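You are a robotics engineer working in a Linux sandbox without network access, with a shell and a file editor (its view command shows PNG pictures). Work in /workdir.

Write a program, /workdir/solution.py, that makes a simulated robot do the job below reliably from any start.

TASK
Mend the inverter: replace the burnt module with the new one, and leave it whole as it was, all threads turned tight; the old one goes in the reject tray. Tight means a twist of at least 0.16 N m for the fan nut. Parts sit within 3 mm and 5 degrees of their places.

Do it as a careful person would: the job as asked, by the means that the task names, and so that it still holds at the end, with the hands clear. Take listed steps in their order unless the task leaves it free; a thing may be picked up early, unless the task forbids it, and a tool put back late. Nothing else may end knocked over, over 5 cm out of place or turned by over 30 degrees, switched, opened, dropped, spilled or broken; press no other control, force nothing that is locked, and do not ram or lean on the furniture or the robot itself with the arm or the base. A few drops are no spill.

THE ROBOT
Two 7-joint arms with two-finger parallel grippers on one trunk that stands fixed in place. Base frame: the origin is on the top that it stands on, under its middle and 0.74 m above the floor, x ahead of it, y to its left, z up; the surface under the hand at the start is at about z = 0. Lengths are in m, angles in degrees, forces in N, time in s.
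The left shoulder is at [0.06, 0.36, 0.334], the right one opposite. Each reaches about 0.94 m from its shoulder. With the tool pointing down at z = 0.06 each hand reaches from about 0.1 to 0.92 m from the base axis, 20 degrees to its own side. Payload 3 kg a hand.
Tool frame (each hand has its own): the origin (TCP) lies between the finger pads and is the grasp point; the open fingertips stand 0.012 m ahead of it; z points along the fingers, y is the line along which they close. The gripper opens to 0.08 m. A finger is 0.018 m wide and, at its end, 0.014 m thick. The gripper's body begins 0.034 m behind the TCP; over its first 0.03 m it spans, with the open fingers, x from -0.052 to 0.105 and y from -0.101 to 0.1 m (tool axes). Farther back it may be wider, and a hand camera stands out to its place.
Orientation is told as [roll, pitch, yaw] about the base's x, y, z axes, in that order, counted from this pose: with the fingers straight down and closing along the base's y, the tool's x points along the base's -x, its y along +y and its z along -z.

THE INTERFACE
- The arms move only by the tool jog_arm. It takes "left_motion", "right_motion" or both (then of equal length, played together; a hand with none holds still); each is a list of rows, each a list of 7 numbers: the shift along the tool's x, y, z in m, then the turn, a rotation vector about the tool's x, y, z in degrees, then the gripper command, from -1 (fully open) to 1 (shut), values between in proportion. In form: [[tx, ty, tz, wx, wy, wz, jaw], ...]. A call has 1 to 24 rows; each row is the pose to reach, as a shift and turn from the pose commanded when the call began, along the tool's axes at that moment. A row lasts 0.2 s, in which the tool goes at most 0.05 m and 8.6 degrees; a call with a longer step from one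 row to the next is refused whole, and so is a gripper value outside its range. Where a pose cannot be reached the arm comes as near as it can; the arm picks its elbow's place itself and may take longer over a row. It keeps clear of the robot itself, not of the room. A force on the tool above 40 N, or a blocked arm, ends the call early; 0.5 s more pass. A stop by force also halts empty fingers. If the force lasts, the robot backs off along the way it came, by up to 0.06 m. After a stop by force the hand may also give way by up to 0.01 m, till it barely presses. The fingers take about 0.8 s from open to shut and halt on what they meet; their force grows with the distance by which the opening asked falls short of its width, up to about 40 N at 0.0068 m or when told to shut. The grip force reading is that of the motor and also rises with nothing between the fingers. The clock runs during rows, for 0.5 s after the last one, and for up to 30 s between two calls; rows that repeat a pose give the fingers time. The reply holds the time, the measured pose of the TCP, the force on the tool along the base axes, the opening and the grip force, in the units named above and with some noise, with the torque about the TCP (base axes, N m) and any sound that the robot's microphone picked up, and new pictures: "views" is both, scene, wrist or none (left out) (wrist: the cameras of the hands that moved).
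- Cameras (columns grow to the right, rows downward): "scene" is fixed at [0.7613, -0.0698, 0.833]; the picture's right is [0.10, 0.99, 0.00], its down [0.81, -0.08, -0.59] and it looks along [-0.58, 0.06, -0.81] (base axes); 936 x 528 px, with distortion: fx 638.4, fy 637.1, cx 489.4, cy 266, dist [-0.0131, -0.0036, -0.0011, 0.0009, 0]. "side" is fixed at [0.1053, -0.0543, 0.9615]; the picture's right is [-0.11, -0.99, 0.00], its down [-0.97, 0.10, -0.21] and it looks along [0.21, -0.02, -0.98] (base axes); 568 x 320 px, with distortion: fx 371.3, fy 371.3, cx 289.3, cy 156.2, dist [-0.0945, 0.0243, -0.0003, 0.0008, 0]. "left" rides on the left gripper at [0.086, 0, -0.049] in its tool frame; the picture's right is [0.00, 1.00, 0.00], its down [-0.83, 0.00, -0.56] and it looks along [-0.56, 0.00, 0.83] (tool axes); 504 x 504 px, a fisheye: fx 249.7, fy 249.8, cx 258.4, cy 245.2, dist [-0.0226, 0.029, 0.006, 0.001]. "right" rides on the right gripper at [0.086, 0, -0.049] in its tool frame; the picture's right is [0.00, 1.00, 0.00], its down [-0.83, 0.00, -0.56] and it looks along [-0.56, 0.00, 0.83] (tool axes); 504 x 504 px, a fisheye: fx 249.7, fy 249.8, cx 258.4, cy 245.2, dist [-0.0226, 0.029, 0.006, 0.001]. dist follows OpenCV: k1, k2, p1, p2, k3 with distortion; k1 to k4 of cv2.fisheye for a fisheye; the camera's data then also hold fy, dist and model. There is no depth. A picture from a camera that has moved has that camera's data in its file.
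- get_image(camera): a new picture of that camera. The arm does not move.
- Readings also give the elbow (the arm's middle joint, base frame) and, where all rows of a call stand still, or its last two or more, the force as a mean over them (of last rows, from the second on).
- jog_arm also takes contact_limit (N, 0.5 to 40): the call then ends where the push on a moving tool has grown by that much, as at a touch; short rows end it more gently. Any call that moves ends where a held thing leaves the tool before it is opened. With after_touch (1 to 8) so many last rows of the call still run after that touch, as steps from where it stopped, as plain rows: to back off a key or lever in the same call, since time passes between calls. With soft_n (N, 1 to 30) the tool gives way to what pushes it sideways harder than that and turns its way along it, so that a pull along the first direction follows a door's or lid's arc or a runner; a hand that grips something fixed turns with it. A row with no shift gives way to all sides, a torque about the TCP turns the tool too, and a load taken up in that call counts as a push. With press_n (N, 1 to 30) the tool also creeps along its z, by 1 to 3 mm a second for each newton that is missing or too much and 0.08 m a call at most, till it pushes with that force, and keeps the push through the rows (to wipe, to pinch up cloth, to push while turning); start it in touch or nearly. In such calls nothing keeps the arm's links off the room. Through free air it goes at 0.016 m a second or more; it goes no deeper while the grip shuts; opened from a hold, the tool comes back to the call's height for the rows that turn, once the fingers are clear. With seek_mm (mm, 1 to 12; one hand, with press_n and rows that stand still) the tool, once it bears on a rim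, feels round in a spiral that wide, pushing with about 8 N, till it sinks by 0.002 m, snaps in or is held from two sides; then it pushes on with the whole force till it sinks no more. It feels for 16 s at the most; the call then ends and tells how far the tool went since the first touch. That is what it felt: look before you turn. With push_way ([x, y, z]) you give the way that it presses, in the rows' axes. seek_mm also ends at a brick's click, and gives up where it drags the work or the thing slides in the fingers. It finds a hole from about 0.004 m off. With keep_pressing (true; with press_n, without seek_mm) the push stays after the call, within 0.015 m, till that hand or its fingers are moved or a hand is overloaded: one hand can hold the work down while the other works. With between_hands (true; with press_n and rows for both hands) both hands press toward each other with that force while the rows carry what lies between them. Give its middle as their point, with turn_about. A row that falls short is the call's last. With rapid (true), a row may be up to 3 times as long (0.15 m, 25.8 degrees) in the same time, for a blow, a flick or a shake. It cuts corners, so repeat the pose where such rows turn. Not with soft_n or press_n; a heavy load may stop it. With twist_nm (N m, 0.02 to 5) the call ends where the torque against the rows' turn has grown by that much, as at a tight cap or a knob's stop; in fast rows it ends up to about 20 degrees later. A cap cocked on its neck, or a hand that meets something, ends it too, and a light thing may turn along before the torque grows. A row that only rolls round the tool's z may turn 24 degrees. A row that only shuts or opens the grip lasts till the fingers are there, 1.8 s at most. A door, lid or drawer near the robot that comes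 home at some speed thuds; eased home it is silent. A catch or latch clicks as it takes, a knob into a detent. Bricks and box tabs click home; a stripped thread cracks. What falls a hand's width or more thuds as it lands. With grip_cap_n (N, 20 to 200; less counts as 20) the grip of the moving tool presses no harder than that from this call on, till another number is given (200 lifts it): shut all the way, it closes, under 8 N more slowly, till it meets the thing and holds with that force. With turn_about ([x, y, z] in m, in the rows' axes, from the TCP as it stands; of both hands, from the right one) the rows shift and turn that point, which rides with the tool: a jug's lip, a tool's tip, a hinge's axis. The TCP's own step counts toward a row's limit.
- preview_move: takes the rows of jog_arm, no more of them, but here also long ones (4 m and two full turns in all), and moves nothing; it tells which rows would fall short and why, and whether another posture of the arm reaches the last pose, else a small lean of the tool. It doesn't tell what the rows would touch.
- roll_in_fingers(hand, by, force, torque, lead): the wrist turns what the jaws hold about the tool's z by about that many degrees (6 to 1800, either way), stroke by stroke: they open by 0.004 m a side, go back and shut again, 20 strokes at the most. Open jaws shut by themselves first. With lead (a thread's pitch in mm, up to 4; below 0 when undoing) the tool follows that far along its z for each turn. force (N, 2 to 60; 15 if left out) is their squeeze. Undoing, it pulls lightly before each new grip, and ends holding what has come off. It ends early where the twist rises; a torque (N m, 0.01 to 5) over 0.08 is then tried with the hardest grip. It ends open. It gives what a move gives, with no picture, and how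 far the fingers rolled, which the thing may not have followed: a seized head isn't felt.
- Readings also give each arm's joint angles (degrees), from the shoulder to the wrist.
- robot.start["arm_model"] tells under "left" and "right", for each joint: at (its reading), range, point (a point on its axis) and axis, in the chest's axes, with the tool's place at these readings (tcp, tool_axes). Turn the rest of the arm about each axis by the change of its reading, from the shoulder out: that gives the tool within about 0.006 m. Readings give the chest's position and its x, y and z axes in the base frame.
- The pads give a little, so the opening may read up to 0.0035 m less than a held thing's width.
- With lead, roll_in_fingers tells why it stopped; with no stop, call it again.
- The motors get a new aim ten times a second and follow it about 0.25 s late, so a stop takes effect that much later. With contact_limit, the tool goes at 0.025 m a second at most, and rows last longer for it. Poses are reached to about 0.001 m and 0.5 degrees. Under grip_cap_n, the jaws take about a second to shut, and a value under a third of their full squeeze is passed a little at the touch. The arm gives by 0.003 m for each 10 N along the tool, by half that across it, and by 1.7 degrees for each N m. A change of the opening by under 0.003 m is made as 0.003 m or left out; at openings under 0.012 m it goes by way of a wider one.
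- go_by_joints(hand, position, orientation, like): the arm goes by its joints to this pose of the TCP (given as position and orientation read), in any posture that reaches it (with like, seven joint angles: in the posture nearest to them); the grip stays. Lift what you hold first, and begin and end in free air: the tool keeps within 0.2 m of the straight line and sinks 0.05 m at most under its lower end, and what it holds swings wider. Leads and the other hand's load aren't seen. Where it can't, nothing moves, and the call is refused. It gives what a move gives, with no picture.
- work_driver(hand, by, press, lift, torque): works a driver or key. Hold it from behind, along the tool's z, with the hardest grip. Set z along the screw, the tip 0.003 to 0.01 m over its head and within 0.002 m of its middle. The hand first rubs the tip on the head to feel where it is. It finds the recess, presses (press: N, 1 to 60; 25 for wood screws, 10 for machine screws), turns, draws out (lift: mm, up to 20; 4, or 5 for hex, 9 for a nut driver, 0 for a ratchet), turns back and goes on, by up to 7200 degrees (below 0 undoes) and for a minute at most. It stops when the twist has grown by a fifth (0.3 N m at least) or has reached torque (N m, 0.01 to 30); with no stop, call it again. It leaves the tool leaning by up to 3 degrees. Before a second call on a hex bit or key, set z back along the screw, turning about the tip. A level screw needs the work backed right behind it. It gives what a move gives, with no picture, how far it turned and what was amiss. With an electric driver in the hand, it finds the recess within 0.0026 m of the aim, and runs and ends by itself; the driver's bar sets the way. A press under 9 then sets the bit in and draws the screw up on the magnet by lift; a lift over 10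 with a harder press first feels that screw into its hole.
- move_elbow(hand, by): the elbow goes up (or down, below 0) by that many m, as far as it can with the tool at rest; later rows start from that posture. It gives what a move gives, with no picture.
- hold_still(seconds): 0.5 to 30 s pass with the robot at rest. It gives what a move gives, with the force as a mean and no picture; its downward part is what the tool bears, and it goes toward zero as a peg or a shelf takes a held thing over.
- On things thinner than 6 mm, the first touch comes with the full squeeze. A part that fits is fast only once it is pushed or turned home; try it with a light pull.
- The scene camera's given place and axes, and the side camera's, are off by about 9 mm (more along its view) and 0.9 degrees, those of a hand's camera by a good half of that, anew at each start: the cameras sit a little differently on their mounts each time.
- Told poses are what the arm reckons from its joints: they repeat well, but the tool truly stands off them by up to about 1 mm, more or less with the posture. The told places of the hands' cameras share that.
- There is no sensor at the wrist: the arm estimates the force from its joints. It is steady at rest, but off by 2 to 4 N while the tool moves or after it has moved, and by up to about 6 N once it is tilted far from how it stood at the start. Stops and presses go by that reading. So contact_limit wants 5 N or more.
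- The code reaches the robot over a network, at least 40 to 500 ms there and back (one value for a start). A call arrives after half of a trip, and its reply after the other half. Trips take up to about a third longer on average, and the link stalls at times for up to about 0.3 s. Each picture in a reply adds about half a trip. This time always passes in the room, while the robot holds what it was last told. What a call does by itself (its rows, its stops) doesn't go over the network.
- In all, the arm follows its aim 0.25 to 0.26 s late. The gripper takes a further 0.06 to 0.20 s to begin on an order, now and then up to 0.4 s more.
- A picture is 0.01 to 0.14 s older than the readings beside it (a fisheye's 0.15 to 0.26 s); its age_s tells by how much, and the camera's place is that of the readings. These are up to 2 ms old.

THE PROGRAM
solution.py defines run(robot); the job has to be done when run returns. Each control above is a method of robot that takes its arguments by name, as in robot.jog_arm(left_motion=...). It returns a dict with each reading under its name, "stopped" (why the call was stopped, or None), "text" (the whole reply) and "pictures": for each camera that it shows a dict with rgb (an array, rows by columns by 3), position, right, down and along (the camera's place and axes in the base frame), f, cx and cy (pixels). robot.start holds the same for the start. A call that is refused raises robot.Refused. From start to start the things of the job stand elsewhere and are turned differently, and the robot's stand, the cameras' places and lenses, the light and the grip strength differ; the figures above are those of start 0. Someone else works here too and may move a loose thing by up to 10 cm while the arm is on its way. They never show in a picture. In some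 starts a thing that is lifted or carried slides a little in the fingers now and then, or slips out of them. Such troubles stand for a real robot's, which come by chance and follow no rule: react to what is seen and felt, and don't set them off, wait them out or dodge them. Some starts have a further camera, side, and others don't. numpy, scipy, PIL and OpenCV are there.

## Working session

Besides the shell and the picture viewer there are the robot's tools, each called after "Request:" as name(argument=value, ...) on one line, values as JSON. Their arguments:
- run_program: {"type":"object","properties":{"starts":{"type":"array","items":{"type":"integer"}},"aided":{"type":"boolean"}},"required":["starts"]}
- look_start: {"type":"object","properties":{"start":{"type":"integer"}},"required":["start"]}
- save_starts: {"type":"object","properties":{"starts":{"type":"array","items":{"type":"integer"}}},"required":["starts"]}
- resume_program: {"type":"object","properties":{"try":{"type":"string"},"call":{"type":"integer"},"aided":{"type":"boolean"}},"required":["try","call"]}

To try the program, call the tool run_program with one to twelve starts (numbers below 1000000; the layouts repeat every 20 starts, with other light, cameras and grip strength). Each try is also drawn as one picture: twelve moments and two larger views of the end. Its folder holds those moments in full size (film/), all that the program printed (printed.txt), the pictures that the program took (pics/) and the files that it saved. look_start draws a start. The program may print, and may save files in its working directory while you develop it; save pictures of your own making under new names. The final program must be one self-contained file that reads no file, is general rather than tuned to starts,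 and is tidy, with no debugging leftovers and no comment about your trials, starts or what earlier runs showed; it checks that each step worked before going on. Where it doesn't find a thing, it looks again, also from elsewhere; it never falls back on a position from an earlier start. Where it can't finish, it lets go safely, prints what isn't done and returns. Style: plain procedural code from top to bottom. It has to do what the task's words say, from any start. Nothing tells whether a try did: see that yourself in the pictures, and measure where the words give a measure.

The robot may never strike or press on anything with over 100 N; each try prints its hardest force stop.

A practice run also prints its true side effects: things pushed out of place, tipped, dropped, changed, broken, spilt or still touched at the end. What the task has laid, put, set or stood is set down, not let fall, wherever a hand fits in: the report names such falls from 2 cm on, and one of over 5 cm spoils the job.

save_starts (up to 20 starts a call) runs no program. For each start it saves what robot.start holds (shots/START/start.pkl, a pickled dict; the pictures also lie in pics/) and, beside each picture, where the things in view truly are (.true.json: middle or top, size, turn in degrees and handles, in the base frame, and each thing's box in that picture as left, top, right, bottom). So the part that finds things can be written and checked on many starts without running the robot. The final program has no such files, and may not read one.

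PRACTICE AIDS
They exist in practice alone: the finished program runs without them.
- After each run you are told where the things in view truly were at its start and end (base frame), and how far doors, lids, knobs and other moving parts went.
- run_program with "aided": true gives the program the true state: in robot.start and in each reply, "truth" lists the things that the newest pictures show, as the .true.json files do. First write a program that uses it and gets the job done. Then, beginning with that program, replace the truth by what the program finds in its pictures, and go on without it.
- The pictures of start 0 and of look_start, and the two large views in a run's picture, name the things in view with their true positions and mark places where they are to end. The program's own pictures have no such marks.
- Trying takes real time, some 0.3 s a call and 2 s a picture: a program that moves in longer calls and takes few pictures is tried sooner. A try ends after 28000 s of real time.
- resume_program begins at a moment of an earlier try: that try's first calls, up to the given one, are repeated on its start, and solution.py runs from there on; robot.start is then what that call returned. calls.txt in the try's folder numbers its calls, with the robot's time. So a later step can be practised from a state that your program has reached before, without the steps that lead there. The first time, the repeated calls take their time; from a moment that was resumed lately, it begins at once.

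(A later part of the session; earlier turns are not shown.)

Request:
run_program(starts=[1,2,5,10,12,14,17,16], aided=true)

```text
start 1: the program ran to its end; ended at 57 s after 46 calls; force stops 0; side effects: none; picture: runs/009_start1/film.png
truly, at the start (base frame, m): finned heat sink middle [0.354, -0.055, 0.06], turned -90.0 degrees; fan bracket middle [0.354, -0.055, 0.084], turned -90.0 degrees; new module middle [0.251, -0.041, 0.018], turned 100.0 degrees; fan nut middle [0.354, 0.007, 0.085], turned -90.0 degrees; fan nut middle [0.354, -0.117, 0.085], turned -90.0 degrees; burnt module middle [0.354, -0.055, 0.035], turned -90.0 degrees; reject tray top [0.337, -0.37, 0.012], turned -90.0 degrees; inverter leaflet middle [0.671, -0.05, 0.133], turned -94.0 degrees; inverter chassis middle [0.372, -0.055, 0.047], turned -90.0 degrees; repair kit board middle [0.377, -0.055, 0.006], turned -90.0 degrees; reject tray middle [0.337, -0.37, 0.023], turned -90.0 degrees
truly, at the end (base frame, m): finned heat sink middle [0.354, -0.055, 0.06], turned -90.0 degrees; fan bracket middle [0.354, -0.055, 0.084], turned -90.0 degrees; new module middle [0.251, -0.041, 0.018], turned 100.0 degrees; fan nut middle [0.354, 0.007, 0.085], turned -90.0 degrees; fan nut middle [0.354, -0.117, 0.085], turned -90.0 degrees; burnt module middle [0.354, -0.055, 0.035], turned -90.0 degrees; reject tray top [0.337, -0.37, 0.012], turned -90.0 degrees; inverter chassis middle [0.372, -0.055, 0.047], turned -90.0 degrees; repair kit board middle [0.377, -0.055, 0.006], turned -90.0 degrees; reject tray middle [0.337, -0.37, 0.023], turned -90.0 degrees; inverter leaflet middle [0.671, -0.05, 0.133], turned -94.0 degrees
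parked t=4.0 [0.2999, -0.6195, 0.4001] d [-0.1  0.3  0.1] [-0.1, 0.0, 0.0] F [-0.6, 0.9, -0.9] T 0.06 w 0.08 0.1 [-14, -42, -27, 143, -18, 77, -30]  
goj t=6.8 [0.3592, 0.0001, 0.3297] d [-0.8  0.1 -0.3] [0.0, 29.9, 0.1] F [4.2, -0.1, 0.1] T 0.02 w 0.08 0.1 [27, 0, 15, 118, 20, 86, 36]  
over2 t=9.9 [0.3595, -0.1999, 0.3292] d [-0.4  0.1 -0.6] [0.0, 30.1, 0.1] F [3.3, 2.0, 0.8] T 0.18 w 0.08 0.0 [38, 28, 21, 82, 16, 88, 56]  
goj t=13.0 [0.3538, -0.0545, 0.1702] d [-0.2  0.5  0.2] [0.3, 0.0, -90.2] F [1.9, 0.5, 0.2] T 0.09 w 0.08 0.0 [49, 8, 6, 136, -2, 36, -34]  
yaws t=29.2 [0.3536, -0.0548, 0.1697] d [-0.3  0.1 -0.2] [0.0, 0.1, 29.9] F [2.9, 0.4, -0.2] T -0.02 w 0.08 0.0 [64, 8, -9, 136, 2, 37, 83]  
tilt t=31.4 [0.3972, -0.055, 0.1754] d [0.1 0.  0.1] [-0.3, 28.2, -0.3] F [4.5, 1.2, 0.6] T 0.13 w 0.08 0.0 [52, 21, -8, 114, 24, 69, 31]  
tilt t=34.1 [0.3358, -0.0802, 0.174] d [-0.3 -0.4  0. ] [19.9, 10.1, -45.2] F [1.9, 1.1, 0.5] T 0.05 w 0.08 0.0 [67, 16, -4, 121, -17, 60, 26]  
tilt t=36.7 [0.4016, -0.0528, 0.1741] d [ 0.3 -0.   0.1] [-20.3, 9.9, -90.0] F [2.8, 1.0, 0.3] T 0.17 w 0.08 0.2 [49, 21, -1, 112, 10, 68, -46]  
tilt t=38.5 [0.3642, -0.0876, 0.1756] d [0.1 0.3 0.2] [0.1, 28.0, -89.8] F [2.1, 2.2, 0.9] T 0.04 w 0.08 0.0 [62, 24, -2, 108, -13, 73, -23]  
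tray t=42.6 [0.3365, -0.3544, 0.1393] d [-0.3  0.4 -0.5] [0.0, 0.1, -90.2] F [2.5, 1.2, -0.3] T 0.02 w 0.08 0.1 [67, 53, 3, 66, -3, 61, -20]  
   preview ['every row is in reach'] ['stopped', 'text', 'every row is in reach', 'truth', 'pictures']
goj t=46.1 [0.2512, -0.0415, 0.1699] d [ 0.2 -0.5 -0.1] [-0.2, 0.1, -90.1] F [2.8, 0.4, -0.2] T 0.06 w 0.08 0.1 [61, -1, 4, 148, 0, 34, -26]  
   truth [('new module', [0.251, -0.041, 0.018], 100.0, 0)]
-260 11
   preview ['every row is in reach'] ['stopped', 'text', 'every row is in reach', 'truth', 'pictures']
-170 8
   preview ['every row is in reach'] ['stopped', 'text', 'every row is in reach', 'truth', 'pictures']
-80 6
   preview ['every row is in reach'] ['stopped', 'text', 'every row is in reach', 'truth', 'pictures']
10 9
   preview ['every row is in reach'] ['stopped', 'text', 'every row is in reach', 'truth', 'pictures']
   truth [('new module', [0.251, -0.041, 0.018], 100.0, 0)]
   truth [('new module', [0.251, -0.041, 0.018], 100.0, 0)]
   truth [('new module', [0.251, -0.041, 0.018], 100.0, 0)]
end t=56.9 [0.2512, -0.0407, 0.13] d [0.2 0.3 0. ] [-0.1, -0.1, -45.1] F [2.8, 0.8, -0.4] T -0.04 w 0.08 0.0 [62, 5, 2, 148, 0, 27, 20]

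start 2: the program ran to its end; ended at 58 s after 46 calls; force stops 0; side effects: none; picture: runs/009_start2/film.png
truly, at the start (base frame, m): finned heat sink middle [0.254, 0.045, 0.06], turned -90.0 degrees; fan bracket middle [0.254, 0.045, 0.084], turned -90.0 degrees; new module middle [0.113, -0.096, 0.015], turned 163.0 degrees; fan nut middle [0.254, 0.107, 0.085], turned -90.0 degrees; fan nut middle [0.254, -0.017, 0.085], turned -90.0 degrees; burnt module middle [0.254, 0.045, 0.035], turned -90.0 degrees; reject tray top [0.237, -0.27, 0.012], turned -90.0 degrees; circuit board middle [0.875, 0.372, 0.118], turned 179.0 degrees; inverter leaflet middle [0.556, -0.028, 0.133], turned -91.0 degrees
truly, at the end (base frame, m): finned heat sink middle [0.254, 0.045, 0.06], turned -90.0 degrees; fan bracket middle [0.254, 0.045, 0.084], turned -90.0 degrees; new module middle [0.113, -0.096, 0.015], turned 163.0 degrees; fan nut middle [0.254, 0.107, 0.085], turned -90.0 degrees; fan nut middle [0.254, -0.017, 0.085], turned -90.0 degrees; burnt module middle [0.254, 0.045, 0.035], turned -90.0 degrees; reject tray top [0.237, -0.27, 0.012], turned -90.0 degrees; inverter chassis middle [0.272, 0.045, 0.047], turned -90.0 degrees; repair kit board middle [0.277, 0.045, 0.006], turned -90.0 degrees; reject tray middle [0.237, -0.27, 0.023], turned -90.0 degrees; inverter leaflet middle [0.556, -0.028, 0.133], turned -91.0 degrees
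. ] [0.0, 29.7, -0.2] F [0.5, 0.3, -2.1] T -0.02 w 0.0801 0.0 [22, 0, 20, 118, 20, 86, 36]  
over2 t=10.7 [0.3592, -0.1998, 0.3294] d [-0.6  0.1 -0.4] [0.0, 29.8, -0.2] F [0.6, 1.8, 0.1] T 0.04 w 0.0801 0.1 [35, 28, 25, 82, 13, 88, 56]  
goj t=14.0 [0.2541, 0.0449, 0.17] d [ 0.1 -0.1  0. ] [-0.1, 0.0, -90.0] F [0.7, -1.8, 0.7] T 0.05 w 0.0801 0.1 [56, -13, 3, 161, 1, 32, -33]  
yaws t=30.3 [0.2534, 0.045, 0.1699] d [-0.4  0.  -0.1] [-0.1, 0.1, 29.9] F [1.2, -1.4, -1.2] T -0.09 w 0.0801 0.1 [45, -13, 14, 161, 6, 32, 84]  
tilt t=32.6 [0.2975, 0.0453, 0.1758] d [0.3 0.2 0.3] [-0.1, 28.0, -0.1] F [1.3, -2.9, -0.7] T -0.09 w 0.0801 0.0 [46, 0, -1, 143, 23, 60, 30]  
tilt t=35.2 [0.2356, 0.0206, 0.1738] d [-0.4  0.2 -0.1] [19.9, 10.0, -45.0] F [-0.4, -3.2, 1.1] T -0.06 w 0.0801 0.1 [56, -4, 12, 147, -17, 55, 33]  
tilt t=37.9 [0.3012, 0.0473, 0.1736] d [ 0.1  0.  -0.2] [-20.1, 9.9, -90.0] F [-0.7, -3.0, -0.3] T -0.21 w 0.0801 0.0 [52, 0, -3, 142, 10, 59, -46]  
tilt t=39.7 [0.264, 0.0122, 0.1755] d [0.  0.2 0.1] [0.1, 27.9, -90.0] F [0.4, -3.1, 0.2] T -0.14 w 0.0801 0.1 [60, 4, 5, 137, -13, 65, -17]  
tray t=44.5 [0.2369, -0.2549, 0.1396] d [-0.1  0.1 -0.3] [0.1, 0.0, -89.8] F [0.8, -0.7, 0.6] T -0.1 w 0.0801 0.0 [54, 32, 21, 106, -16, 45, -6]  
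   preview ['every row is in reach'] ['stopped', 'text', 'every row is in reach', 'truth', 'pictures']
goj t=46.6 [0.1995, -0.096, 0.1702] d [-0.5  0.   0.2] [0.0, 0.1, -90.0] F [1.3, -2.3, 1.9] T -0.01 w 0.0801 0.0 [70, 3, 3, 142, 0, 35, -17]  
   truth [('new module', [0.113, -0.096, 0.015], 163.0, 12)]
-197 9
   preview ['every row is in reach'] ['stopped', 'text', 'every row is in reach', 'truth', 'pictures']
-107 6
   preview ['every row is in reach'] ['stopped', 'text', 'every row is in reach', 'truth', 'pictures']
-17 8
   preview ['every row is in reach'] ['stopped', 'text', 'every row is in reach', 'truth', 'pictures']
-287 12
   preview ["left hand would fall short: row 7, 8, 9, 10, 11, 12 (row 7: the arm would meet the robot's body; short by 0.001 m and 20.0 degrees; another posture of the arm reaches the last pose)"] ['stopped', 'text', 'left hand would fall short', 'truth', 'pictures']
   truth [('new module', [0.113, -0.096, 0.015], 163.0, 12)]
   truth [('new module', [0.113, -0.096, 0.015], 163.0, 12)]
   truth [('new module', [0.113, -0.096, 0.015], 163.0, 12)]
end t=57.4 [0.2003, -0.0957, 0.1295] d [ 0.3  0.3 -0.5] [0.0, 0.0, -44.8] F [1.7, -0.8, -0.3] T 0.01 w 0.0801 0.1 [78, 9, -4, 142, 2, 29, 27]

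start 5: the program ran to its end; ended at 61 s after 46 calls; force stops 0; side effects: none; picture: runs/009_start5/film.png
truly, at the start (base frame, m): finned heat sink middle [0.354, -0.005, 0.06], turned -90.0 degrees; fan bracket middle [0.354, -0.005, 0.084], turned -90.0 degrees; new module middle [0.237, -0.041, 0.018], turned 45.0 degrees; fan nut middle [0.354, 0.057, 0.085], turned -90.0 degrees; fan nut middle [0.354, -0.067, 0.085], turned -90.0 degrees; burnt module middle [0.354, -0.005, 0.035], turned -90.0 degrees; reject tray top [0.337, -0.32, 0.012], turned -90.0 degrees; inverter leaflet middle [0.674, -0.034, 0.133], turned -88.0 degrees; reject tray middle [0.337, -0.32, 0.023], turned -90.0 degrees; inverter chassis middle [0.372, -0.005, 0.047], turned -90.0 degrees; repair kit board middle [0.377, -0.005, 0.006], turned -90.0 degrees
truly, at the end (base frame, m): finned heat sink middle [0.354, -0.005, 0.06], turned -90.0 degrees; fan bracket middle [0.354, -0.005, 0.084], turned -90.0 degrees; new module middle [0.237, -0.041, 0.018], turned 45.0 degrees; fan nut middle [0.354, 0.057, 0.085], turned -90.0 degrees; fan nut middle [0.354, -0.067, 0.085], turned -90.0 degrees; burnt module middle [0.354, -0.005, 0.035], turned -90.0 degrees; reject tray top [0.337, -0.32, 0.012], turned -90.0 degrees; inverter chassis middle [0.372, -0.005, 0.047], turned -90.0 degrees; repair kit board middle [0.377, -0.005, 0.006], turned -90.0 degrees; reject tray middle [0.337, -0.32, 0.023], turned -90.0 degrees; inverter leaflet middle [0.674, -0.034, 0.133], turned -88.0 degrees
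, 0.3999] d [-0.3 -0.4 -0.1] [0.1, 0.0, 0.0] F [-0.4, 0.1, 2.6] T 0.0 w 0.0799 0.0 [-12, -43, -28, 143, -19, 78, -29]  
goj t=6.5 [0.3595, 0.0003, 0.3301] d [-0.5  0.3  0.1] [0.3, 29.7, 0.3] F [-1.5, 0.0, -1.6] T 0.17 w 0.0799 0.1 [30, 0, 12, 118, 19, 86, 37]  
over2 t=9.8 [0.3592, -0.2006, 0.3298] d [-0.6 -0.4 -0.1] [0.0, 29.9, 0.1] F [-2.6, -0.1, -2.3] T 0.16 w 0.0799 0.0 [40, 28, 18, 82, 16, 88, 55]  
goj t=13.2 [0.3534, -0.0046, 0.1697] d [-0.6  0.4 -0.3] [0.0, -0.1, -90.2] F [-1.2, -0.2, -0.8] T 0.16 w 0.0799 0.2 [48, 2, 4, 143, 0, 34, -39]  
yaws t=30.4 [0.3541, -0.0048, 0.1698] d [ 0.1  0.1 -0.1] [0.0, -0.1, 29.9] F [-0.3, 0.5, -1.9] T -0.03 w 0.0799 0.0 [50, 2, 1, 143, 0, 35, 81]  
tilt t=32.9 [0.397, -0.0047, 0.1755] d [-0.   0.2  0.1] [-0.2, 28.2, -0.2] F [-0.9, 0.6, -2.2] T 0.05 w 0.0799 0.0 [44, 16, -3, 121, 21, 67, 29]  
tilt t=35.9 [0.3361, -0.0299, 0.174] d [-0.  -0.2  0. ] [20.0, 10.0, -45.0] F [-1.4, 1.4, -0.8] T -0.06 w 0.0799 0.1 [57, 9, 2, 130, -21, 57, 27]  
tilt t=38.8 [0.4011, -0.0027, 0.1743] d [-0.   0.   0.3] [-20.2, 9.9, -90.2] F [-1.8, 1.1, -1.9] T 0.25 w 0.0799 0.1 [41, 16, 4, 120, 7, 65, -48]  
tilt t=40.9 [0.3646, -0.0384, 0.1753] d [ 0.4 -0.2 -0. ] [0.3, 27.9, -90.0] F [-1.3, 0.4, -1.4] T -0.25 w 0.0799 0.1 [53, 17, 4, 118, -17, 70, -23]  
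tray t=45.2 [0.3363, -0.3049, 0.1397] d [-0.5  0.1 -0.2] [-0.1, 0.3, -89.9] F [0.1, 0.1, -0.9] T 0.02 w 0.0799 0.0 [62, 43, 7, 84, -6, 54, -19]  
   preview ['every row is in reach'] ['stopped', 'text', 'every row is in reach', 'truth', 'pictures']
goj t=48.5 [0.2371, -0.0409, 0.1706] d [0.1 0.1 0.6] [0.0, 0.0, -90.2] F [0.0, -0.3, -0.4] T -0.02 w 0.0799 0.0 [62, -2, 4, 149, 0, 33, -24]  
   truth [('new module', [0.237, -0.041, 0.018], 45.0, 0)]
45 10
   preview ['every row is in reach'] ['stopped', 'text', 'every row is in reach', 'truth', 'pictures']
-225 10
   preview ['every row is in reach'] ['stopped', 'text', 'every row is in reach', 'truth', 'pictures']
-135 7
   preview ['every row is in reach'] ['stopped', 'text', 'every row is in reach', 'truth', 'pictures']
-45 7
   preview ['every row is in reach'] ['stopped', 'text', 'every row is in reach', 'truth', 'pictures']
   truth [('new module', [0.237, -0.041, 0.018], 45.0, 0)]
   truth [('new module', [0.237, -0.041, 0.018], 45.0, 0)]
   truth [('new module', [0.237, -0.041, 0.018], 45.0, 0)]
end t=60.5 [0.2372, -0.041, 0.1295] d [ 0.2  0.  -0.5] [0.0, 0.0, -45.0] F [-0.1, -0.2, 0.2] T 0.1 w 0.0799 0.0 [63, 4, 3, 149, 0, 27, 21]

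start 10: the program ran to its end; ended at 67 s after 46 calls; force stops 0; side effects: none; picture: runs/009_start10/film.png
truly, at the start (base frame, m): finned heat sink middle [0.254, 0.045, 0.06], turned -90.0 degrees; fan bracket middle [0.254, 0.045, 0.084], turned -90.0 degrees; new module middle [0.136, 0.02, 0.018], turned -119.0 degrees; fan nut middle [0.254, 0.107, 0.085], turned -90.0 degrees; fan nut middle [0.254, -0.017, 0.085], turned -90.0 degrees; burnt module middle [0.254, 0.045, 0.035], turned -90.0 degrees; reject tray top [0.237, -0.27, 0.012], turned -90.0 degrees; inverter leaflet middle [0.562, 0.02, 0.133], turned -84.0 degrees; inverter chassis middle [0.272, 0.045, 0.047], turned -90.0 degrees; repair kit board middle [0.277, 0.045, 0.006], turned -90.0 degrees
truly, at the end (base frame, m): finned heat sink middle [0.254, 0.045, 0.06], turned -90.0 degrees; fan bracket middle [0.254, 0.045, 0.084], turned -90.0 degrees; new module middle [0.136, 0.02, 0.018], turned -119.0 degrees; fan nut middle [0.254, 0.107, 0.085], turned -90.0 degrees; fan nut middle [0.254, -0.017, 0.085], turned -90.0 degrees; burnt module middle [0.254, 0.045, 0.035], turned -90.0 degrees; reject tray top [0.237, -0.27, 0.012], turned -90.0 degrees; inverter chassis middle [0.272, 0.045, 0.047], turned -90.0 degrees; repair kit board middle [0.277, 0.045, 0.006], turned -90.0 degrees; reject tray middle [0.237, -0.27, 0.023], turned -90.0 degrees; inverter leaflet middle [0.562, 0.02, 0.133], turned -84.0 degrees
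.3 [0.3594, -0.0004, 0.3299] d [-0.6 -0.4 -0.1] [0.2, 29.7, 0.1] F [2.0, 0.4, 0.1] T 0.24 w 0.08 0.1 [43, 0, -1, 118, 19, 86, 37]  
over2 t=11.0 [0.3594, -0.1999, 0.3298] d [-0.4  0.1 -0.1] [0.1, 29.7, 0.0] F [0.3, 0.2, -0.3] T 0.16 w 0.08 0.0 [52, 27, 3, 82, 23, 90, 51]  
goj t=14.7 [0.2539, 0.045, 0.17] d [-0.1  0.   0. ] [0.2, -0.2, -90.0] F [-0.6, -0.8, 2.1] T 0.11 w 0.08 0.0 [57, -13, 1, 161, 0, 31, -32]  
yaws t=33.5 [0.2543, 0.0448, 0.1701] d [ 0.2 -0.1  0.1] [-0.1, -0.1, 29.9] F [-2.1, -0.5, -1.3] T 0.14 w 0.08 0.1 [44, -13, 16, 161, 6, 32, 84]  
tilt t=36.1 [0.2967, 0.0451, 0.1751] d [-0.2  0.1 -0.2] [-0.2, 28.0, -0.2] F [-1.0, -1.0, 0.4] T -0.03 w 0.08 0.1 [45, 0, 0, 143, 23, 60, 30]  
tilt t=39.2 [0.2354, 0.0203, 0.1736] d [-0.5 -0.  -0.2] [20.2, 9.9, -45.0] F [-0.4, -0.9, 1.2] T 0.15 w 0.08 0.0 [55, -4, 13, 147, -17, 55, 34]  
tilt t=42.3 [0.3012, 0.0472, 0.1738] d [ 0.1 -0.  -0.1] [-20.0, 10.0, -90.2] F [-2.5, -0.9, 1.5] T 0.09 w 0.08 0.1 [51, 0, -2, 142, 10, 59, -46]  
tilt t=44.6 [0.264, 0.0122, 0.1755] d [0.  0.2 0.1] [0.2, 27.9, -89.8] F [0.2, -1.2, 1.1] T 0.02 w 0.08 0.1 [58, 4, 6, 137, -13, 65, -17]  
tray t=50.0 [0.2368, -0.2548, 0.1402] d [-0.1  0.1  0.1] [-0.1, 0.0, -90.1] F [-1.1, -0.1, 1.4] T 0.08 w 0.08 0.0 [55, 31, 21, 107, -15, 45, -7]  
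   preview ['every row is in reach'] ['stopped', 'text', 'every row is in reach', 'truth', 'pictures']
goj t=53.4 [0.2001, 0.0203, 0.17] d [0.1 0.3 0. ] [0.1, -0.3, -89.9] F [-0.5, -0.9, 1.1] T 0.14 w 0.08 0.1 [65, -13, 2, 162, 1, 31, -23]  
   truth [('new module', [0.136, 0.02, 0.018], -119.0, 0)]
-119 6
   preview ['every row is in reach'] ['stopped', 'text', 'every row is in reach', 'truth', 'pictures']
-29 8
   preview ['every row is in reach'] ['stopped', 'text', 'every row is in reach', 'truth', 'pictures']
-299 12
   preview ["left hand would fall short: row 10, 11, 12 (row 10: the arm would meet the robot's body; short by 0.006 m and 0.0 degrees; another posture of the arm reaches the last pose)"] ['stopped', 'text', 'left hand would fall short', 'truth', 'pictures']
-209 9
   preview ['every row is in reach'] ['stopped', 'text', 'every row is in reach', 'truth', 'pictures']
   truth [('new module', [0.136, 0.02, 0.018], -119.0, 0)]
   truth [('new module', [0.136, 0.02, 0.018], -119.0, 0)]
   truth [('new module', [0.136, 0.02, 0.018], -119.0, 0)]
end t=66.6 [0.2003, 0.0202, 0.1296] d [ 0.3  0.2 -0.4] [0.0, -0.1, -44.8] F [-0.4, 0.3, 1.0] T 0.12 w 0.08 0.1 [60, -6, 8, 162, 2, 23, 22]

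start 12: the program ran to its end; ended at 52 s after 46 calls; force stops 0; side effects: none; picture: runs/009_start12/film.png
truly, at the start (base frame, m): finned heat sink middle [0.354, 0.045, 0.06], turned -90.0 degrees; fan bracket middle [0.354, 0.045, 0.084], turned -90.0 degrees; new module middle [0.222, -0.141, 0.017], turned 123.0 degrees; fan nut middle [0.354, 0.107, 0.085], turned -90.0 degrees; fan nut middle [0.354, -0.017, 0.085], turned -90.0 degrees; burnt module middle [0.354, 0.045, 0.035], turned -90.0 degrees; reject tray top [0.337, -0.27, 0.012], turned -90.0 degrees; inverter leaflet middle [0.652, -0.021, 0.133], turned -89.0 degrees; inverter chassis middle [0.372, 0.045, 0.047], turned -90.0 degrees; reject tray middle [0.337, -0.27, 0.023], turned -90.0 degrees; repair kit board middle [0.377, 0.045, 0.006], turned -90.0 degrees
truly, at the end (base frame, m): finned heat sink middle [0.354, 0.045, 0.06], turned -90.0 degrees; fan bracket middle [0.354, 0.045, 0.084], turned -90.0 degrees; new module middle [0.222, -0.141, 0.017], turned 123.0 degrees; fan nut middle [0.354, 0.107, 0.085], turned -90.0 degrees; fan nut middle [0.354, -0.017, 0.085], turned -90.0 degrees; burnt module middle [0.354, 0.045, 0.035], turned -90.0 degrees; reject tray top [0.337, -0.27, 0.012], turned -90.0 degrees; reject tray middle [0.337, -0.27, 0.023], turned -90.0 degrees; inverter chassis middle [0.372, 0.045, 0.047], turned -90.0 degrees; repair kit board middle [0.377, 0.045, 0.006], turned -90.0 degrees; inverter leaflet middle [0.652, -0.021, 0.133], turned -89.0 degrees
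rked t=4.3 [0.301, -0.6199, 0.3998] d [ 0.7  0.1 -0.1] [0.0, 0.0, 0.0] F [0.0, 0.3, 0.3] T 0.18 w 0.08 0.1 [-16, -42, -25, 143, -17, 76, -31]  
goj t=7.0 [0.3591, -0.0003, 0.3299] d [-0.9 -0.3 -0.1] [0.1, 29.7, 0.1] F [-0.3, -2.6, -1.2] T 0.0 w 0.08 0.0 [24, 0, 18, 118, 20, 86, 37]  
over2 t=9.8 [0.3595, -0.1997, 0.3291] d [-0.4  0.2 -0.6] [0.2, 29.8, 0.1] F [0.2, -1.1, -1.4] T 0.1 w 0.08 0.1 [36, 28, 24, 82, 14, 88, 56]  
goj t=13.0 [0.3538, 0.0455, 0.1698] d [-0.2  0.5 -0.2] [0.0, -0.2, -90.1] F [0.2, -0.7, -0.2] T 0.09 w 0.08 0.0 [42, -3, 5, 150, 1, 33, -44]  
yaws t=28.2 [0.3545, 0.0452, 0.1702] d [0.4 0.1 0.1] [-0.2, 0.1, 30.2] F [-0.5, -1.9, 0.0] T -0.14 w 0.08 0.0 [39, -3, 8, 150, 1, 33, 76]  
tilt t=30.3 [0.3968, 0.0449, 0.1753] d [-0.2 -0.1 -0. ] [-0.2, 27.9, 0.1] F [-0.1, -2.2, -0.5] T -0.23 w 0.08 0.0 [37, 11, 0, 128, 18, 65, 26]  
tilt t=32.7 [0.3359, 0.0199, 0.1747] d [-0.2 -0.3  0.5] [19.9, 9.7, -45.1] F [-0.7, -0.4, -1.3] T -0.09 w 0.08 0.0 [49, 3, 8, 139, -23, 54, 26]  
tilt t=35.2 [0.4011, 0.0473, 0.1736] d [-0.   0.  -0.2] [-20.1, 9.8, -90.2] F [0.3, -1.7, -1.1] T -0.08 w 0.08 0.0 [37, 11, 4, 128, 6, 63, -51]  
tilt t=36.9 [0.3646, 0.0122, 0.1757] d [0.4 0.2 0.3] [0.2, 28.0, -89.7] F [1.2, -1.9, -0.8] T -0.07 w 0.08 0.0 [48, 12, 6, 127, -19, 66, -24]  
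tray t=40.7 [0.3364, -0.2554, 0.1397] d [-0.4 -0.3 -0.2] [-0.2, 0.1, -90.0] F [1.0, -1.4, 0.3] T 0.01 w 0.08 0.1 [59, 35, 8, 98, -6, 48, -20]  
   preview ['every row is in reach'] ['stopped', 'text', 'every row is in reach', 'truth', 'pictures']
goj t=42.5 [0.222, -0.141, 0.17] d [0. 0. 0.] [0.2, 0.0, -90.3] F [0.3, -2.8, -0.3] T 0.03 w 0.08 0.0 [76, 10, -3, 132, 1, 38, -19]  
   truth [('new module', [0.222, -0.141, 0.017], 123.0, 15)]
-237 10
   preview ['every row is in reach'] ['stopped', 'text', 'every row is in reach', 'truth', 'pictures']
-147 7
   preview ['every row is in reach'] ['stopped', 'text', 'every row is in reach', 'truth', 'pictures']
-57 7
   preview ['every row is in reach'] ['stopped', 'text', 'every row is in reach', 'truth', 'pictures']
33 10
   preview ['every row is in reach'] ['stopped', 'text', 'every row is in reach', 'truth', 'pictures']
   truth [('new module', [0.222, -0.141, 0.017], 123.0, 15)]
   truth [('new module', [0.222, -0.141, 0.017], 123.0, 15)]
   truth [('new module', [0.222, -0.141, 0.017], 123.0, 15)]
end t=52.3 [0.2212, -0.1411, 0.1298] d [-0.8 -0.1 -0.2] [0.1, 0.2, -44.8] F [-0.7, -1.2, 1.3] T -0.04 w 0.08 0.1 [84, 16, -11, 132, 6, 33, 24]

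start 14: the program ran to its end; ended at 51 s after 46 calls; force stops 0; side effects: none; picture: runs/009_start14/film.png
truly, at the start (base frame, m): finned heat sink middle [0.304, -0.005, 0.06], turned -90.0 degrees; fan bracket middle [0.304, -0.005, 0.084], turned -90.0 degrees; new module middle [0.167, -0.113, 0.016], turned 130.0 degrees; fan nut middle [0.304, 0.057, 0.085], turned -90.0 degrees; fan nut middle [0.304, -0.067, 0.085], turned -90.0 degrees; burnt module middle [0.304, -0.005, 0.035], turned -90.0 degrees; reject tray top [0.287, -0.32, 0.012], turned -90.0 degrees; inverter leaflet middle [0.623, 0.044, 0.133], turned -93.0 degrees; reject tray middle [0.287, -0.32, 0.023], turned -90.0 degrees; inverter chassis middle [0.322, -0.005, 0.047], turned -90.0 degrees; repair kit board middle [0.327, -0.005, 0.006], turned -90.0 degrees
truly, at the end (base frame, m): finned heat sink middle [0.304, -0.005, 0.06], turned -90.0 degrees; fan bracket middle [0.304, -0.005, 0.084], turned -90.0 degrees; new module middle [0.167, -0.113, 0.016], turned 130.0 degrees; fan nut middle [0.304, 0.057, 0.085], turned -90.0 degrees; fan nut middle [0.304, -0.067, 0.085], turned -90.0 degrees; burnt module middle [0.304, -0.005, 0.035], turned -90.0 degrees; reject tray top [0.287, -0.32, 0.012], turned -90.0 degrees; inverter chassis middle [0.322, -0.005, 0.047], turned -90.0 degrees; repair kit board middle [0.327, -0.005, 0.006], turned -90.0 degrees; reject tray middle [0.287, -0.32, 0.023], turned -90.0 degrees; inverter leaflet middle [0.623, 0.044, 0.133], turned -93.0 degrees
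parked t=3.7 [0.2994, -0.6204, 0.3998] d [-0.4 -0.3 -0.1] [0.1, -0.1, 0.0] F [0.2, 0.3, 0.7] T 0.05 w 0.08 0.0 [-13, -43, -27, 143, -18, 77, -30]  
goj t=5.8 [0.3597, -0.0001, 0.3303] d [-0.3 -0.1  0.3] [0.2, 29.6, 0.0] F [0.4, 1.2, 0.7] T 0.12 w 0.08 0.0 [29, 0, 13, 118, 19, 86, 37]  
over2 t=8.6 [0.3599, -0.1997, 0.3299] d [-0.1  0.2 -0.1] [0.3, 29.8, -0.1] F [0.0, 1.3, 0.5] T 0.15 w 0.08 0.0 [40, 28, 19, 82, 16, 88, 55]  
goj t=11.4 [0.3037, -0.0045, 0.1695] d [-0.3  0.5 -0.5] [0.2, -0.2, -90.1] F [1.5, 0.0, -0.7] T -0.03 w 0.08 0.1 [51, -2, 5, 149, 0, 33, -34]  
yaws t=26.7 [0.304, -0.0046, 0.1701] d [0.  0.3 0.1] [0.1, -0.1, 30.0] F [0.4, 1.0, -0.7] T 0.0 w 0.08 0.1 [48, -2, 8, 149, 0, 34, 86]  
tilt t=28.7 [0.347, -0.0049, 0.1755] d [-0.   0.1  0.1] [0.0, 28.1, 0.0] F [-0.8, 1.7, 0.1] T 0.22 w 0.08 0.0 [47, 10, -2, 129, 22, 63, 31]  
tilt t=31.1 [0.2858, -0.0294, 0.1739] d [-0.3  0.2 -0. ] [19.9, 10.2, -45.0] F [0.9, 2.2, 1.6] T -0.04 w 0.08 0.0 [59, 6, 6, 134, -19, 57, 31]  
tilt t=33.5 [0.3514, -0.0027, 0.174] d [0.2 0.  0. ] [-20.1, 9.7, -90.2] F [-1.2, 0.4, 0.5] T 0.1 w 0.08 0.0 [45, 10, 3, 128, 9, 62, -46]  
tilt t=35.1 [0.3136, -0.0382, 0.1758] d [-0.3 -0.1  0.3] [0.1, 27.8, -90.0] F [0.0, 2.3, 1.2] T -0.11 w 0.08 0.0 [56, 14, 6, 123, -15, 69, -19]  
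tray t=39.1 [0.287, -0.3049, 0.1396] d [ 0.   0.1 -0.3] [-0.2, 0.2, -89.9] F [0.0, 0.4, -0.5] T -0.08 w 0.08 0.0 [65, 40, 7, 89, -6, 51, -16]  
   preview ['every row is in reach'] ['stopped', 'text', 'every row is in reach', 'truth', 'pictures']
goj t=41.3 [0.2003, -0.1129, 0.1702] d [0.3 0.1 0.2] [0.1, 0.0, -90.1] F [1.1, 0.6, -0.5] T -0.06 w 0.08 0.1 [70, 6, 3, 138, -1, 36, -16]  
   truth [('new module', [0.167, -0.113, 0.016], 130.0, 13)]
-230 10
   preview ['every row is in reach'] ['stopped', 'text', 'every row is in reach', 'truth', 'pictures']
-140 7
   preview ['every row is in reach'] ['stopped', 'text', 'every row is in reach', 'truth', 'pictures']
-50 7
   preview ['every row is in reach'] ['stopped', 'text', 'every row is in reach', 'truth', 'pictures']
40 10
   preview ['every row is in reach'] ['stopped', 'text', 'every row is in reach', 'truth', 'pictures']
   truth [('new module', [0.167, -0.113, 0.016], 130.0, 13)]
   truth [('new module', [0.167, -0.113, 0.016], 130.0, 13)]
   truth [('new module', [0.167, -0.113, 0.016], 130.0, 13)]
end t=51.0 [0.2001, -0.1134, 0.1295] d [ 0.1 -0.4 -0.5] [-0.1, -0.2, -44.9] F [0.9, 1.1, 0.6] T -0.04 w 0.08 0.1 [77, 11, -3, 139, 1, 30, 28]

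start 17: the program crashed; ended at 47 s after 31 calls; force stops 0; side effects: none; picture: runs/009_start17/film.png
truly, at the start (base frame, m): finned heat sink middle [0.254, -0.055, 0.06], turned -90.0 degrees; fan bracket middle [0.254, -0.055, 0.084], turned -90.0 degrees; new module middle [0.13, -0.222, 0.018], turned -23.0 degrees; fan nut middle [0.254, 0.007, 0.085], turned -90.0 degrees; fan nut middle [0.254, -0.117, 0.085], turned -90.0 degrees; burnt module middle [0.254, -0.055, 0.035], turned -90.0 degrees; reject tray top [0.237, -0.37, 0.012], turned -90.0 degrees; inverter leaflet middle [0.561, -0.023, 0.133], turned -94.0 degrees; reject tray middle [0.237, -0.37, 0.023], turned -90.0 degrees; inverter chassis middle [0.272, -0.055, 0.047], turned -90.0 degrees
truly, at the end (base frame, m): finned heat sink middle [0.254, -0.055, 0.06], turned -90.0 degrees; fan bracket middle [0.254, -0.055, 0.084], turned -90.0 degrees; new module middle [0.13, -0.222, 0.018], turned -23.0 degrees; fan nut middle [0.254, 0.007, 0.085], turned -90.0 degrees; fan nut middle [0.254, -0.117, 0.085], turned -90.0 degrees; burnt module middle [0.254, -0.055, 0.035], turned -90.0 degrees; reject tray top [0.237, -0.37, 0.012], turned -90.0 degrees; reject tray middle [0.237, -0.37, 0.023], turned -90.0 degrees; inverter chassis middle [0.272, -0.055, 0.047], turned -90.0 degrees; repair kit board middle [0.277, -0.055, 0.006], turned -90.0 degrees; inverter leaflet middle [0.561, -0.023, 0.133], turned -94.0 degrees
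-0.3 -0.1 -0.1] [0.1, 29.9, 0.1] F [1.4, 2.1, -0.9] T 0.06 w 0.0801 0.0 [52, 27, 3, 82, 23, 90, 51]  
goj t=12.1 [0.2539, -0.0545, 0.1704] d [-0.1  0.5  0.4] [0.0, -0.2, -89.9] F [1.6, -1.6, -0.7] T -0.17 w 0.0801 0.2 [58, 1, 7, 145, 0, 34, -25]  
yaws t=29.7 [0.2539, -0.0549, 0.1705] d [-0.1  0.1  0.3] [-0.1, 0.0, 30.0] F [1.2, -0.2, 0.1] T 0.15 w 0.0801 0.0 [58, 1, 7, 145, 0, 34, 95]  
tilt t=32.2 [0.2971, -0.0547, 0.1758] d [0.  0.2 0.3] [-0.1, 27.9, 0.1] F [1.0, 0.4, 0.3] T 0.0 w 0.0801 0.0 [54, 11, -1, 129, 26, 61, 36]  
tilt t=35.1 [0.2365, -0.0806, 0.174] d [ 0.2 -0.7  0. ] [20.0, 10.1, -45.1] F [1.4, -0.4, 1.5] T 0.1 w 0.0801 0.0 [67, 11, 6, 128, -16, 60, 36]  
tilt t=38.0 [0.3015, -0.053, 0.1739] d [ 0.3 -0.2 -0. ] [-20.0, 9.8, -90.0] F [1.4, 0.5, 0.0] T 0.11 w 0.0801 0.1 [51, 12, 5, 126, 12, 62, -39]  
tilt t=40.0 [0.2642, -0.0881, 0.1752] d [ 0.1 -0.  -0.1] [0.2, 27.9, -89.7] F [1.3, 0.0, 1.2] T -0.18 w 0.0801 0.1 [62, 18, 7, 117, -12, 72, -14]  
time_s: 46.8
left_position: [0.239, -0.3179, 0.1415]
left_orientation: [0.1, 0.1, -90.0]
left_force: [0.9, -1.4, 0.0]
left_ft_torque: [0.04, 0.22, -0.22]
left_gripper_width: 0.0801
left_gripper_force: 0.1
left_joint angles: [31.3, 60.5, 61.2, 86.4, -55.9, 67.3, 12.9]
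left_elbow: [0.274, 0.145, 0.455]
left hand out of reach, approached as far as the arm can: row 8 (row 8: the arm would meet the other arm; short by 0.036 m and 0.0 degrees)
right_position: [0.2998, -0.6199, 0.3999]
right_orientation: [0.0, -0.1, -0.1]
right_force: [0.1, -0.5, -1.1]
right_ft_torque: [0.11, -0.07, 0.05]
right_gripper_width: 0.0801
right_gripper_force: 0.2
right_joint angles: [-17.1, -41.5, -24.2, 143.1, -16.2, 76.2, -31.7]
right_elbow: [-0.0961, -0.3469, 0.621]
left joints allow a turn about the tool's z of: [220.0, 0.0]
chest position: [0.0001, -0.0001, 0.3338]
chest axes: [[1.0, -0.0001, 0.0], [0.0001, 1.0, 0.0], [0.0, 0.0, 1.0]]
Traceback (most recent call last):
  File "solution.py", line 126, in run
    move([tx, ty + 0.015, 0.14], ori(0, 0, -90), hold=1); short('tray'); snap('tray')
    ~~~~^^^^^^^^^^^^^^^^^^^^^^^^^^^^^^^^^^^^^^^^^^^^^^^^
  File "solution.py", line 57, in move
    print(r['text']); raise Trouble('fell short')
                      ^^^^^^^^^^^^^^^^^^^^^^^^^^^
<run_path>.Trouble: fell short

start 16: the program ran to its end; ended at 62 s after 46 calls; force stops 0; side effects: none; picture: runs/009_start16/film.png
truly, at the start (base frame, m): finned heat sink middle [0.354, -0.005, 0.06], turned -90.0 degrees; fan bracket middle [0.354, -0.005, 0.084], turned -90.0 degrees; new module middle [0.216, -0.083, 0.015], turned -89.0 degrees; fan nut middle [0.354, 0.057, 0.085], turned -90.0 degrees; fan nut middle [0.354, -0.067, 0.085], turned -90.0 degrees; burnt module middle [0.354, -0.005, 0.035], turned -90.0 degrees; reject tray top [0.337, -0.32, 0.012], turned -90.0 degrees; inverter leaflet middle [0.65, 0.03, 0.133], turned -90.0 degrees; reject tray middle [0.337, -0.32, 0.023], turned -90.0 degrees; inverter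 chassis middle [0.372, -0.005, 0.047], turned -90.0 degrees; repair kit board middle [0.377, -0.005, 0.006], turned -90.0 degrees
truly, at the end (base frame, m): finned heat sink middle [0.354, -0.005, 0.06], turned -90.0 degrees; fan bracket middle [0.354, -0.005, 0.084], turned -90.0 degrees; new module middle [0.216, -0.083, 0.015], turned -89.0 degrees; fan nut middle [0.354, 0.057, 0.085], turned -90.0 degrees; fan nut middle [0.354, -0.067, 0.085], turned -90.0 degrees; burnt module middle [0.354, -0.005, 0.035], turned -90.0 degrees; reject tray top [0.337, -0.32, 0.012], turned -90.0 degrees; inverter chassis middle [0.372, -0.005, 0.047], turned -90.0 degrees; repair kit board middle [0.377, -0.005, 0.006], turned -90.0 degrees; reject tray middle [0.337, -0.32, 0.023], turned -90.0 degrees; inverter leaflet middle [0.65, 0.03, 0.133], turned -90.0 degrees
d [ 0.4  0.5 -0.1] [0.0, 0.2, 0.0] F [0.5, 1.1, -0.7] T -0.17 w 0.0801 0.1 [-15, -42, -26, 143, -17, 77, -31]  
goj t=7.7 [0.3592, -0.0006, 0.3304] d [-0.8 -0.6  0.4] [0.2, 29.7, -0.1] F [1.7, 0.2, 0.1] T -0.18 w 0.0801 0.1 [39, 0, 4, 118, 19, 86, 37]  
over2 t=11.1 [0.3598, -0.2005, 0.3296] d [-0.1 -0.3 -0.3] [0.2, 30.1, -0.1] F [2.2, -0.6, -1.3] T -0.1 w 0.0801 0.2 [46, 27, 10, 81, 20, 90, 53]  
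goj t=14.5 [0.354, -0.0046, 0.1699] d [ 0.   0.4 -0.1] [-0.1, 0.1, -90.0] F [0.0, -0.9, 0.1] T 0.05 w 0.0801 0.0 [45, 2, 6, 143, 0, 35, -38]  
yaws t=32.1 [0.3542, -0.0052, 0.1696] d [ 0.1 -0.1 -0.3] [-0.2, 0.0, 29.9] F [0.9, -1.6, -0.3] T -0.06 w 0.0801 0.1 [54, 2, -3, 143, 0, 34, 81]  
tilt t=34.6 [0.397, -0.0043, 0.1755] d [-0.   0.5  0.1] [-0.4, 28.0, -0.1] F [2.3, -1.3, -1.0] T -0.07 w 0.0801 0.1 [48, 16, -7, 121, 22, 67, 28]  
tilt t=37.5 [0.336, -0.0299, 0.1738] d [-0.1 -0.2 -0.1] [19.9, 10.0, -45.1] F [2.1, -0.3, -1.1] T 0.07 w 0.0801 0.0 [62, 9, -2, 130, -20, 57, 26]  
tilt t=40.4 [0.4012, -0.0029, 0.1735] d [ 0.1 -0.1 -0.3] [-20.2, 10.1, -90.0] F [2.6, 0.9, -1.6] T -0.09 w 0.0801 0.0 [45, 16, 0, 120, 8, 66, -48]  
tilt t=42.4 [0.3646, -0.0385, 0.1755] d [ 0.4 -0.3  0.1] [0.0, 27.9, -89.9] F [1.4, -1.2, -0.2] T 0.07 w 0.0801 0.1 [57, 18, 0, 118, -16, 70, -24]  
tray t=46.8 [0.3364, -0.3055, 0.14] d [-0.4 -0.4  0. ] [-0.1, 0.2, -90.2] F [1.9, 0.0, 0.6] T -0.03 w 0.0801 0.0 [64, 43, 4, 84, -3, 54, -21]  
   preview ['every row is in reach'] ['stopped', 'text', 'every row is in reach', 'truth', 'pictures']
goj t=50.0 [0.2158, -0.083, 0.1701] d [-0.2  0.   0.1] [0.0, 0.1, -90.1] F [2.2, -2.8, -0.1] T 0.05 w 0.0801 0.1 [65, 2, 6, 143, 0, 35, -19]  
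   truth [('new module', [0.216, -0.083, 0.015], -89.0, 19)]
-89 6
   preview ['every row is in reach'] ['stopped', 'text', 'every row is in reach', 'truth', 'pictures']
1 9
   preview ['every row is in reach'] ['stopped', 'text', 'every row is in reach', 'truth', 'pictures']
-269 11
   preview ['every row is in reach'] ['stopped', 'text', 'every row is in reach', 'truth', 'pictures']
-179 8
   preview ['every row is in reach'] ['stopped', 'text', 'every row is in reach', 'truth', 'pictures']
   truth [('new module', [0.216, -0.083, 0.015], -89.0, 19)]
   truth [('new module', [0.216, -0.083, 0.015], -89.0, 19)]
   truth [('new module', [0.216, -0.083, 0.015], -89.0, 19)]
end t=62.0 [0.2165, -0.0833, 0.1296] d [ 0.5 -0.3 -0.4] [0.0, 0.0, -45.1] F [0.7, -0.2, -0.3] T -0.05 w 0.0801 0.0 [73, 8, -2, 143, 1, 28, 25]
```

```bash
cd /workdir
ls runs/009_start1 | tr '\n' ' '; cat > dev/ld.py <<'EOF'
import pickle, glob, numpy as np
from scipy.spatial.transform import Rotation as Rot
DOWN = np.diag([-1.0, 1.0, -1.0])
def ori(roll=0.0, pitch=0.0, yaw=0.0):
    return Rot.from_euler('xyz', [roll, pitch, yaw], degrees=True).as_matrix() @ DOWN
def loadall(run, tag=''):
    return [pickle.load(open(f, 'rb')) for f in sorted(glob.glob(f'/workdir/runs/{run}/s*_{tag}*.pkl'))]
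EOF
python3 - <<'EOF'
import sys; sys.path.insert(0,'dev')
from ld import *
from cam import *
for run in ('009_start1','009_start10'):
    L=loadall(run); o=[];a=[]
    for d in L:
        c=d['pic']; r=d['r'] if 'left_position' in d['r'] else d['last']
        R=ori(*r['left_orientation']); p=np.array(r['left_position'])
        o.append(R.T@(c['position']-p)); a.append(np.r_[R.T@c['right'],R.T@c['along']])
    print(list(L[0]['r'])[:6],np.mean(o,0).round(5),np.std(o,0).round(5),np.mean(a,0).round(4),np.std(a,0).round(4), c['f'],c['cx'],c['cy'],c['dist'])
ims=[]
for s in (1,2,5,10,12,14,16,17):
    L=loadall(f'009_start{s}'); ims.append(L[0 if s%2 else 2]['pic']['rgb'][20:440,20:484])
cv2.imwrite('view/a.png',np.vstack([np.hstack(ims[:4]),np.hstack(ims[4:])])[:,:,::-1])
EOF
```

```text
calls.txt film film.png pics printed.txt s001_over.pkl s002_over.pkl s003_cal.pkl s004_cal.pkl s005_cal.pkl s006_cal.pkl s007_cal.pkl s008_cal.pkl s009_cal.pkl s010_cal.pkl s011_cal.pkl s012_cal.pkl s013_tray.pkl s014_new.pkl s015_new.pkl s016_new.pkl s017_new.pkl solution.py ['stopped', 'text', 'taken', 'truth'] [ 0.08596 -0.00034 -0.04862] [0.00055 0.00046 0.00018] [ 3.000e-04  1.000e+00  2.000e-04 -5.624e-01 -0.000e+00  8.268e-01] [0.0009 0.     0.0006 0.0005 0.0007 0.0003] 249.7 258.4 245.2 [-0.0226  0.029   0.006   0.001 ]
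['stopped', 'text', 'taken', 'truth'] [ 0.08627 -0.00017 -0.04873] [0.00038 0.00038 0.0002 ] [ 0.000e+00  1.000e+00  2.000e-04 -5.625e-01 -2.000e-04  8.268e-01] [0.0009 0.     0.0008 0.0007 0.0009 0.0005] 249.7 258.4 245.2 [-0.0226  0.029   0.006   0.001 ]
```

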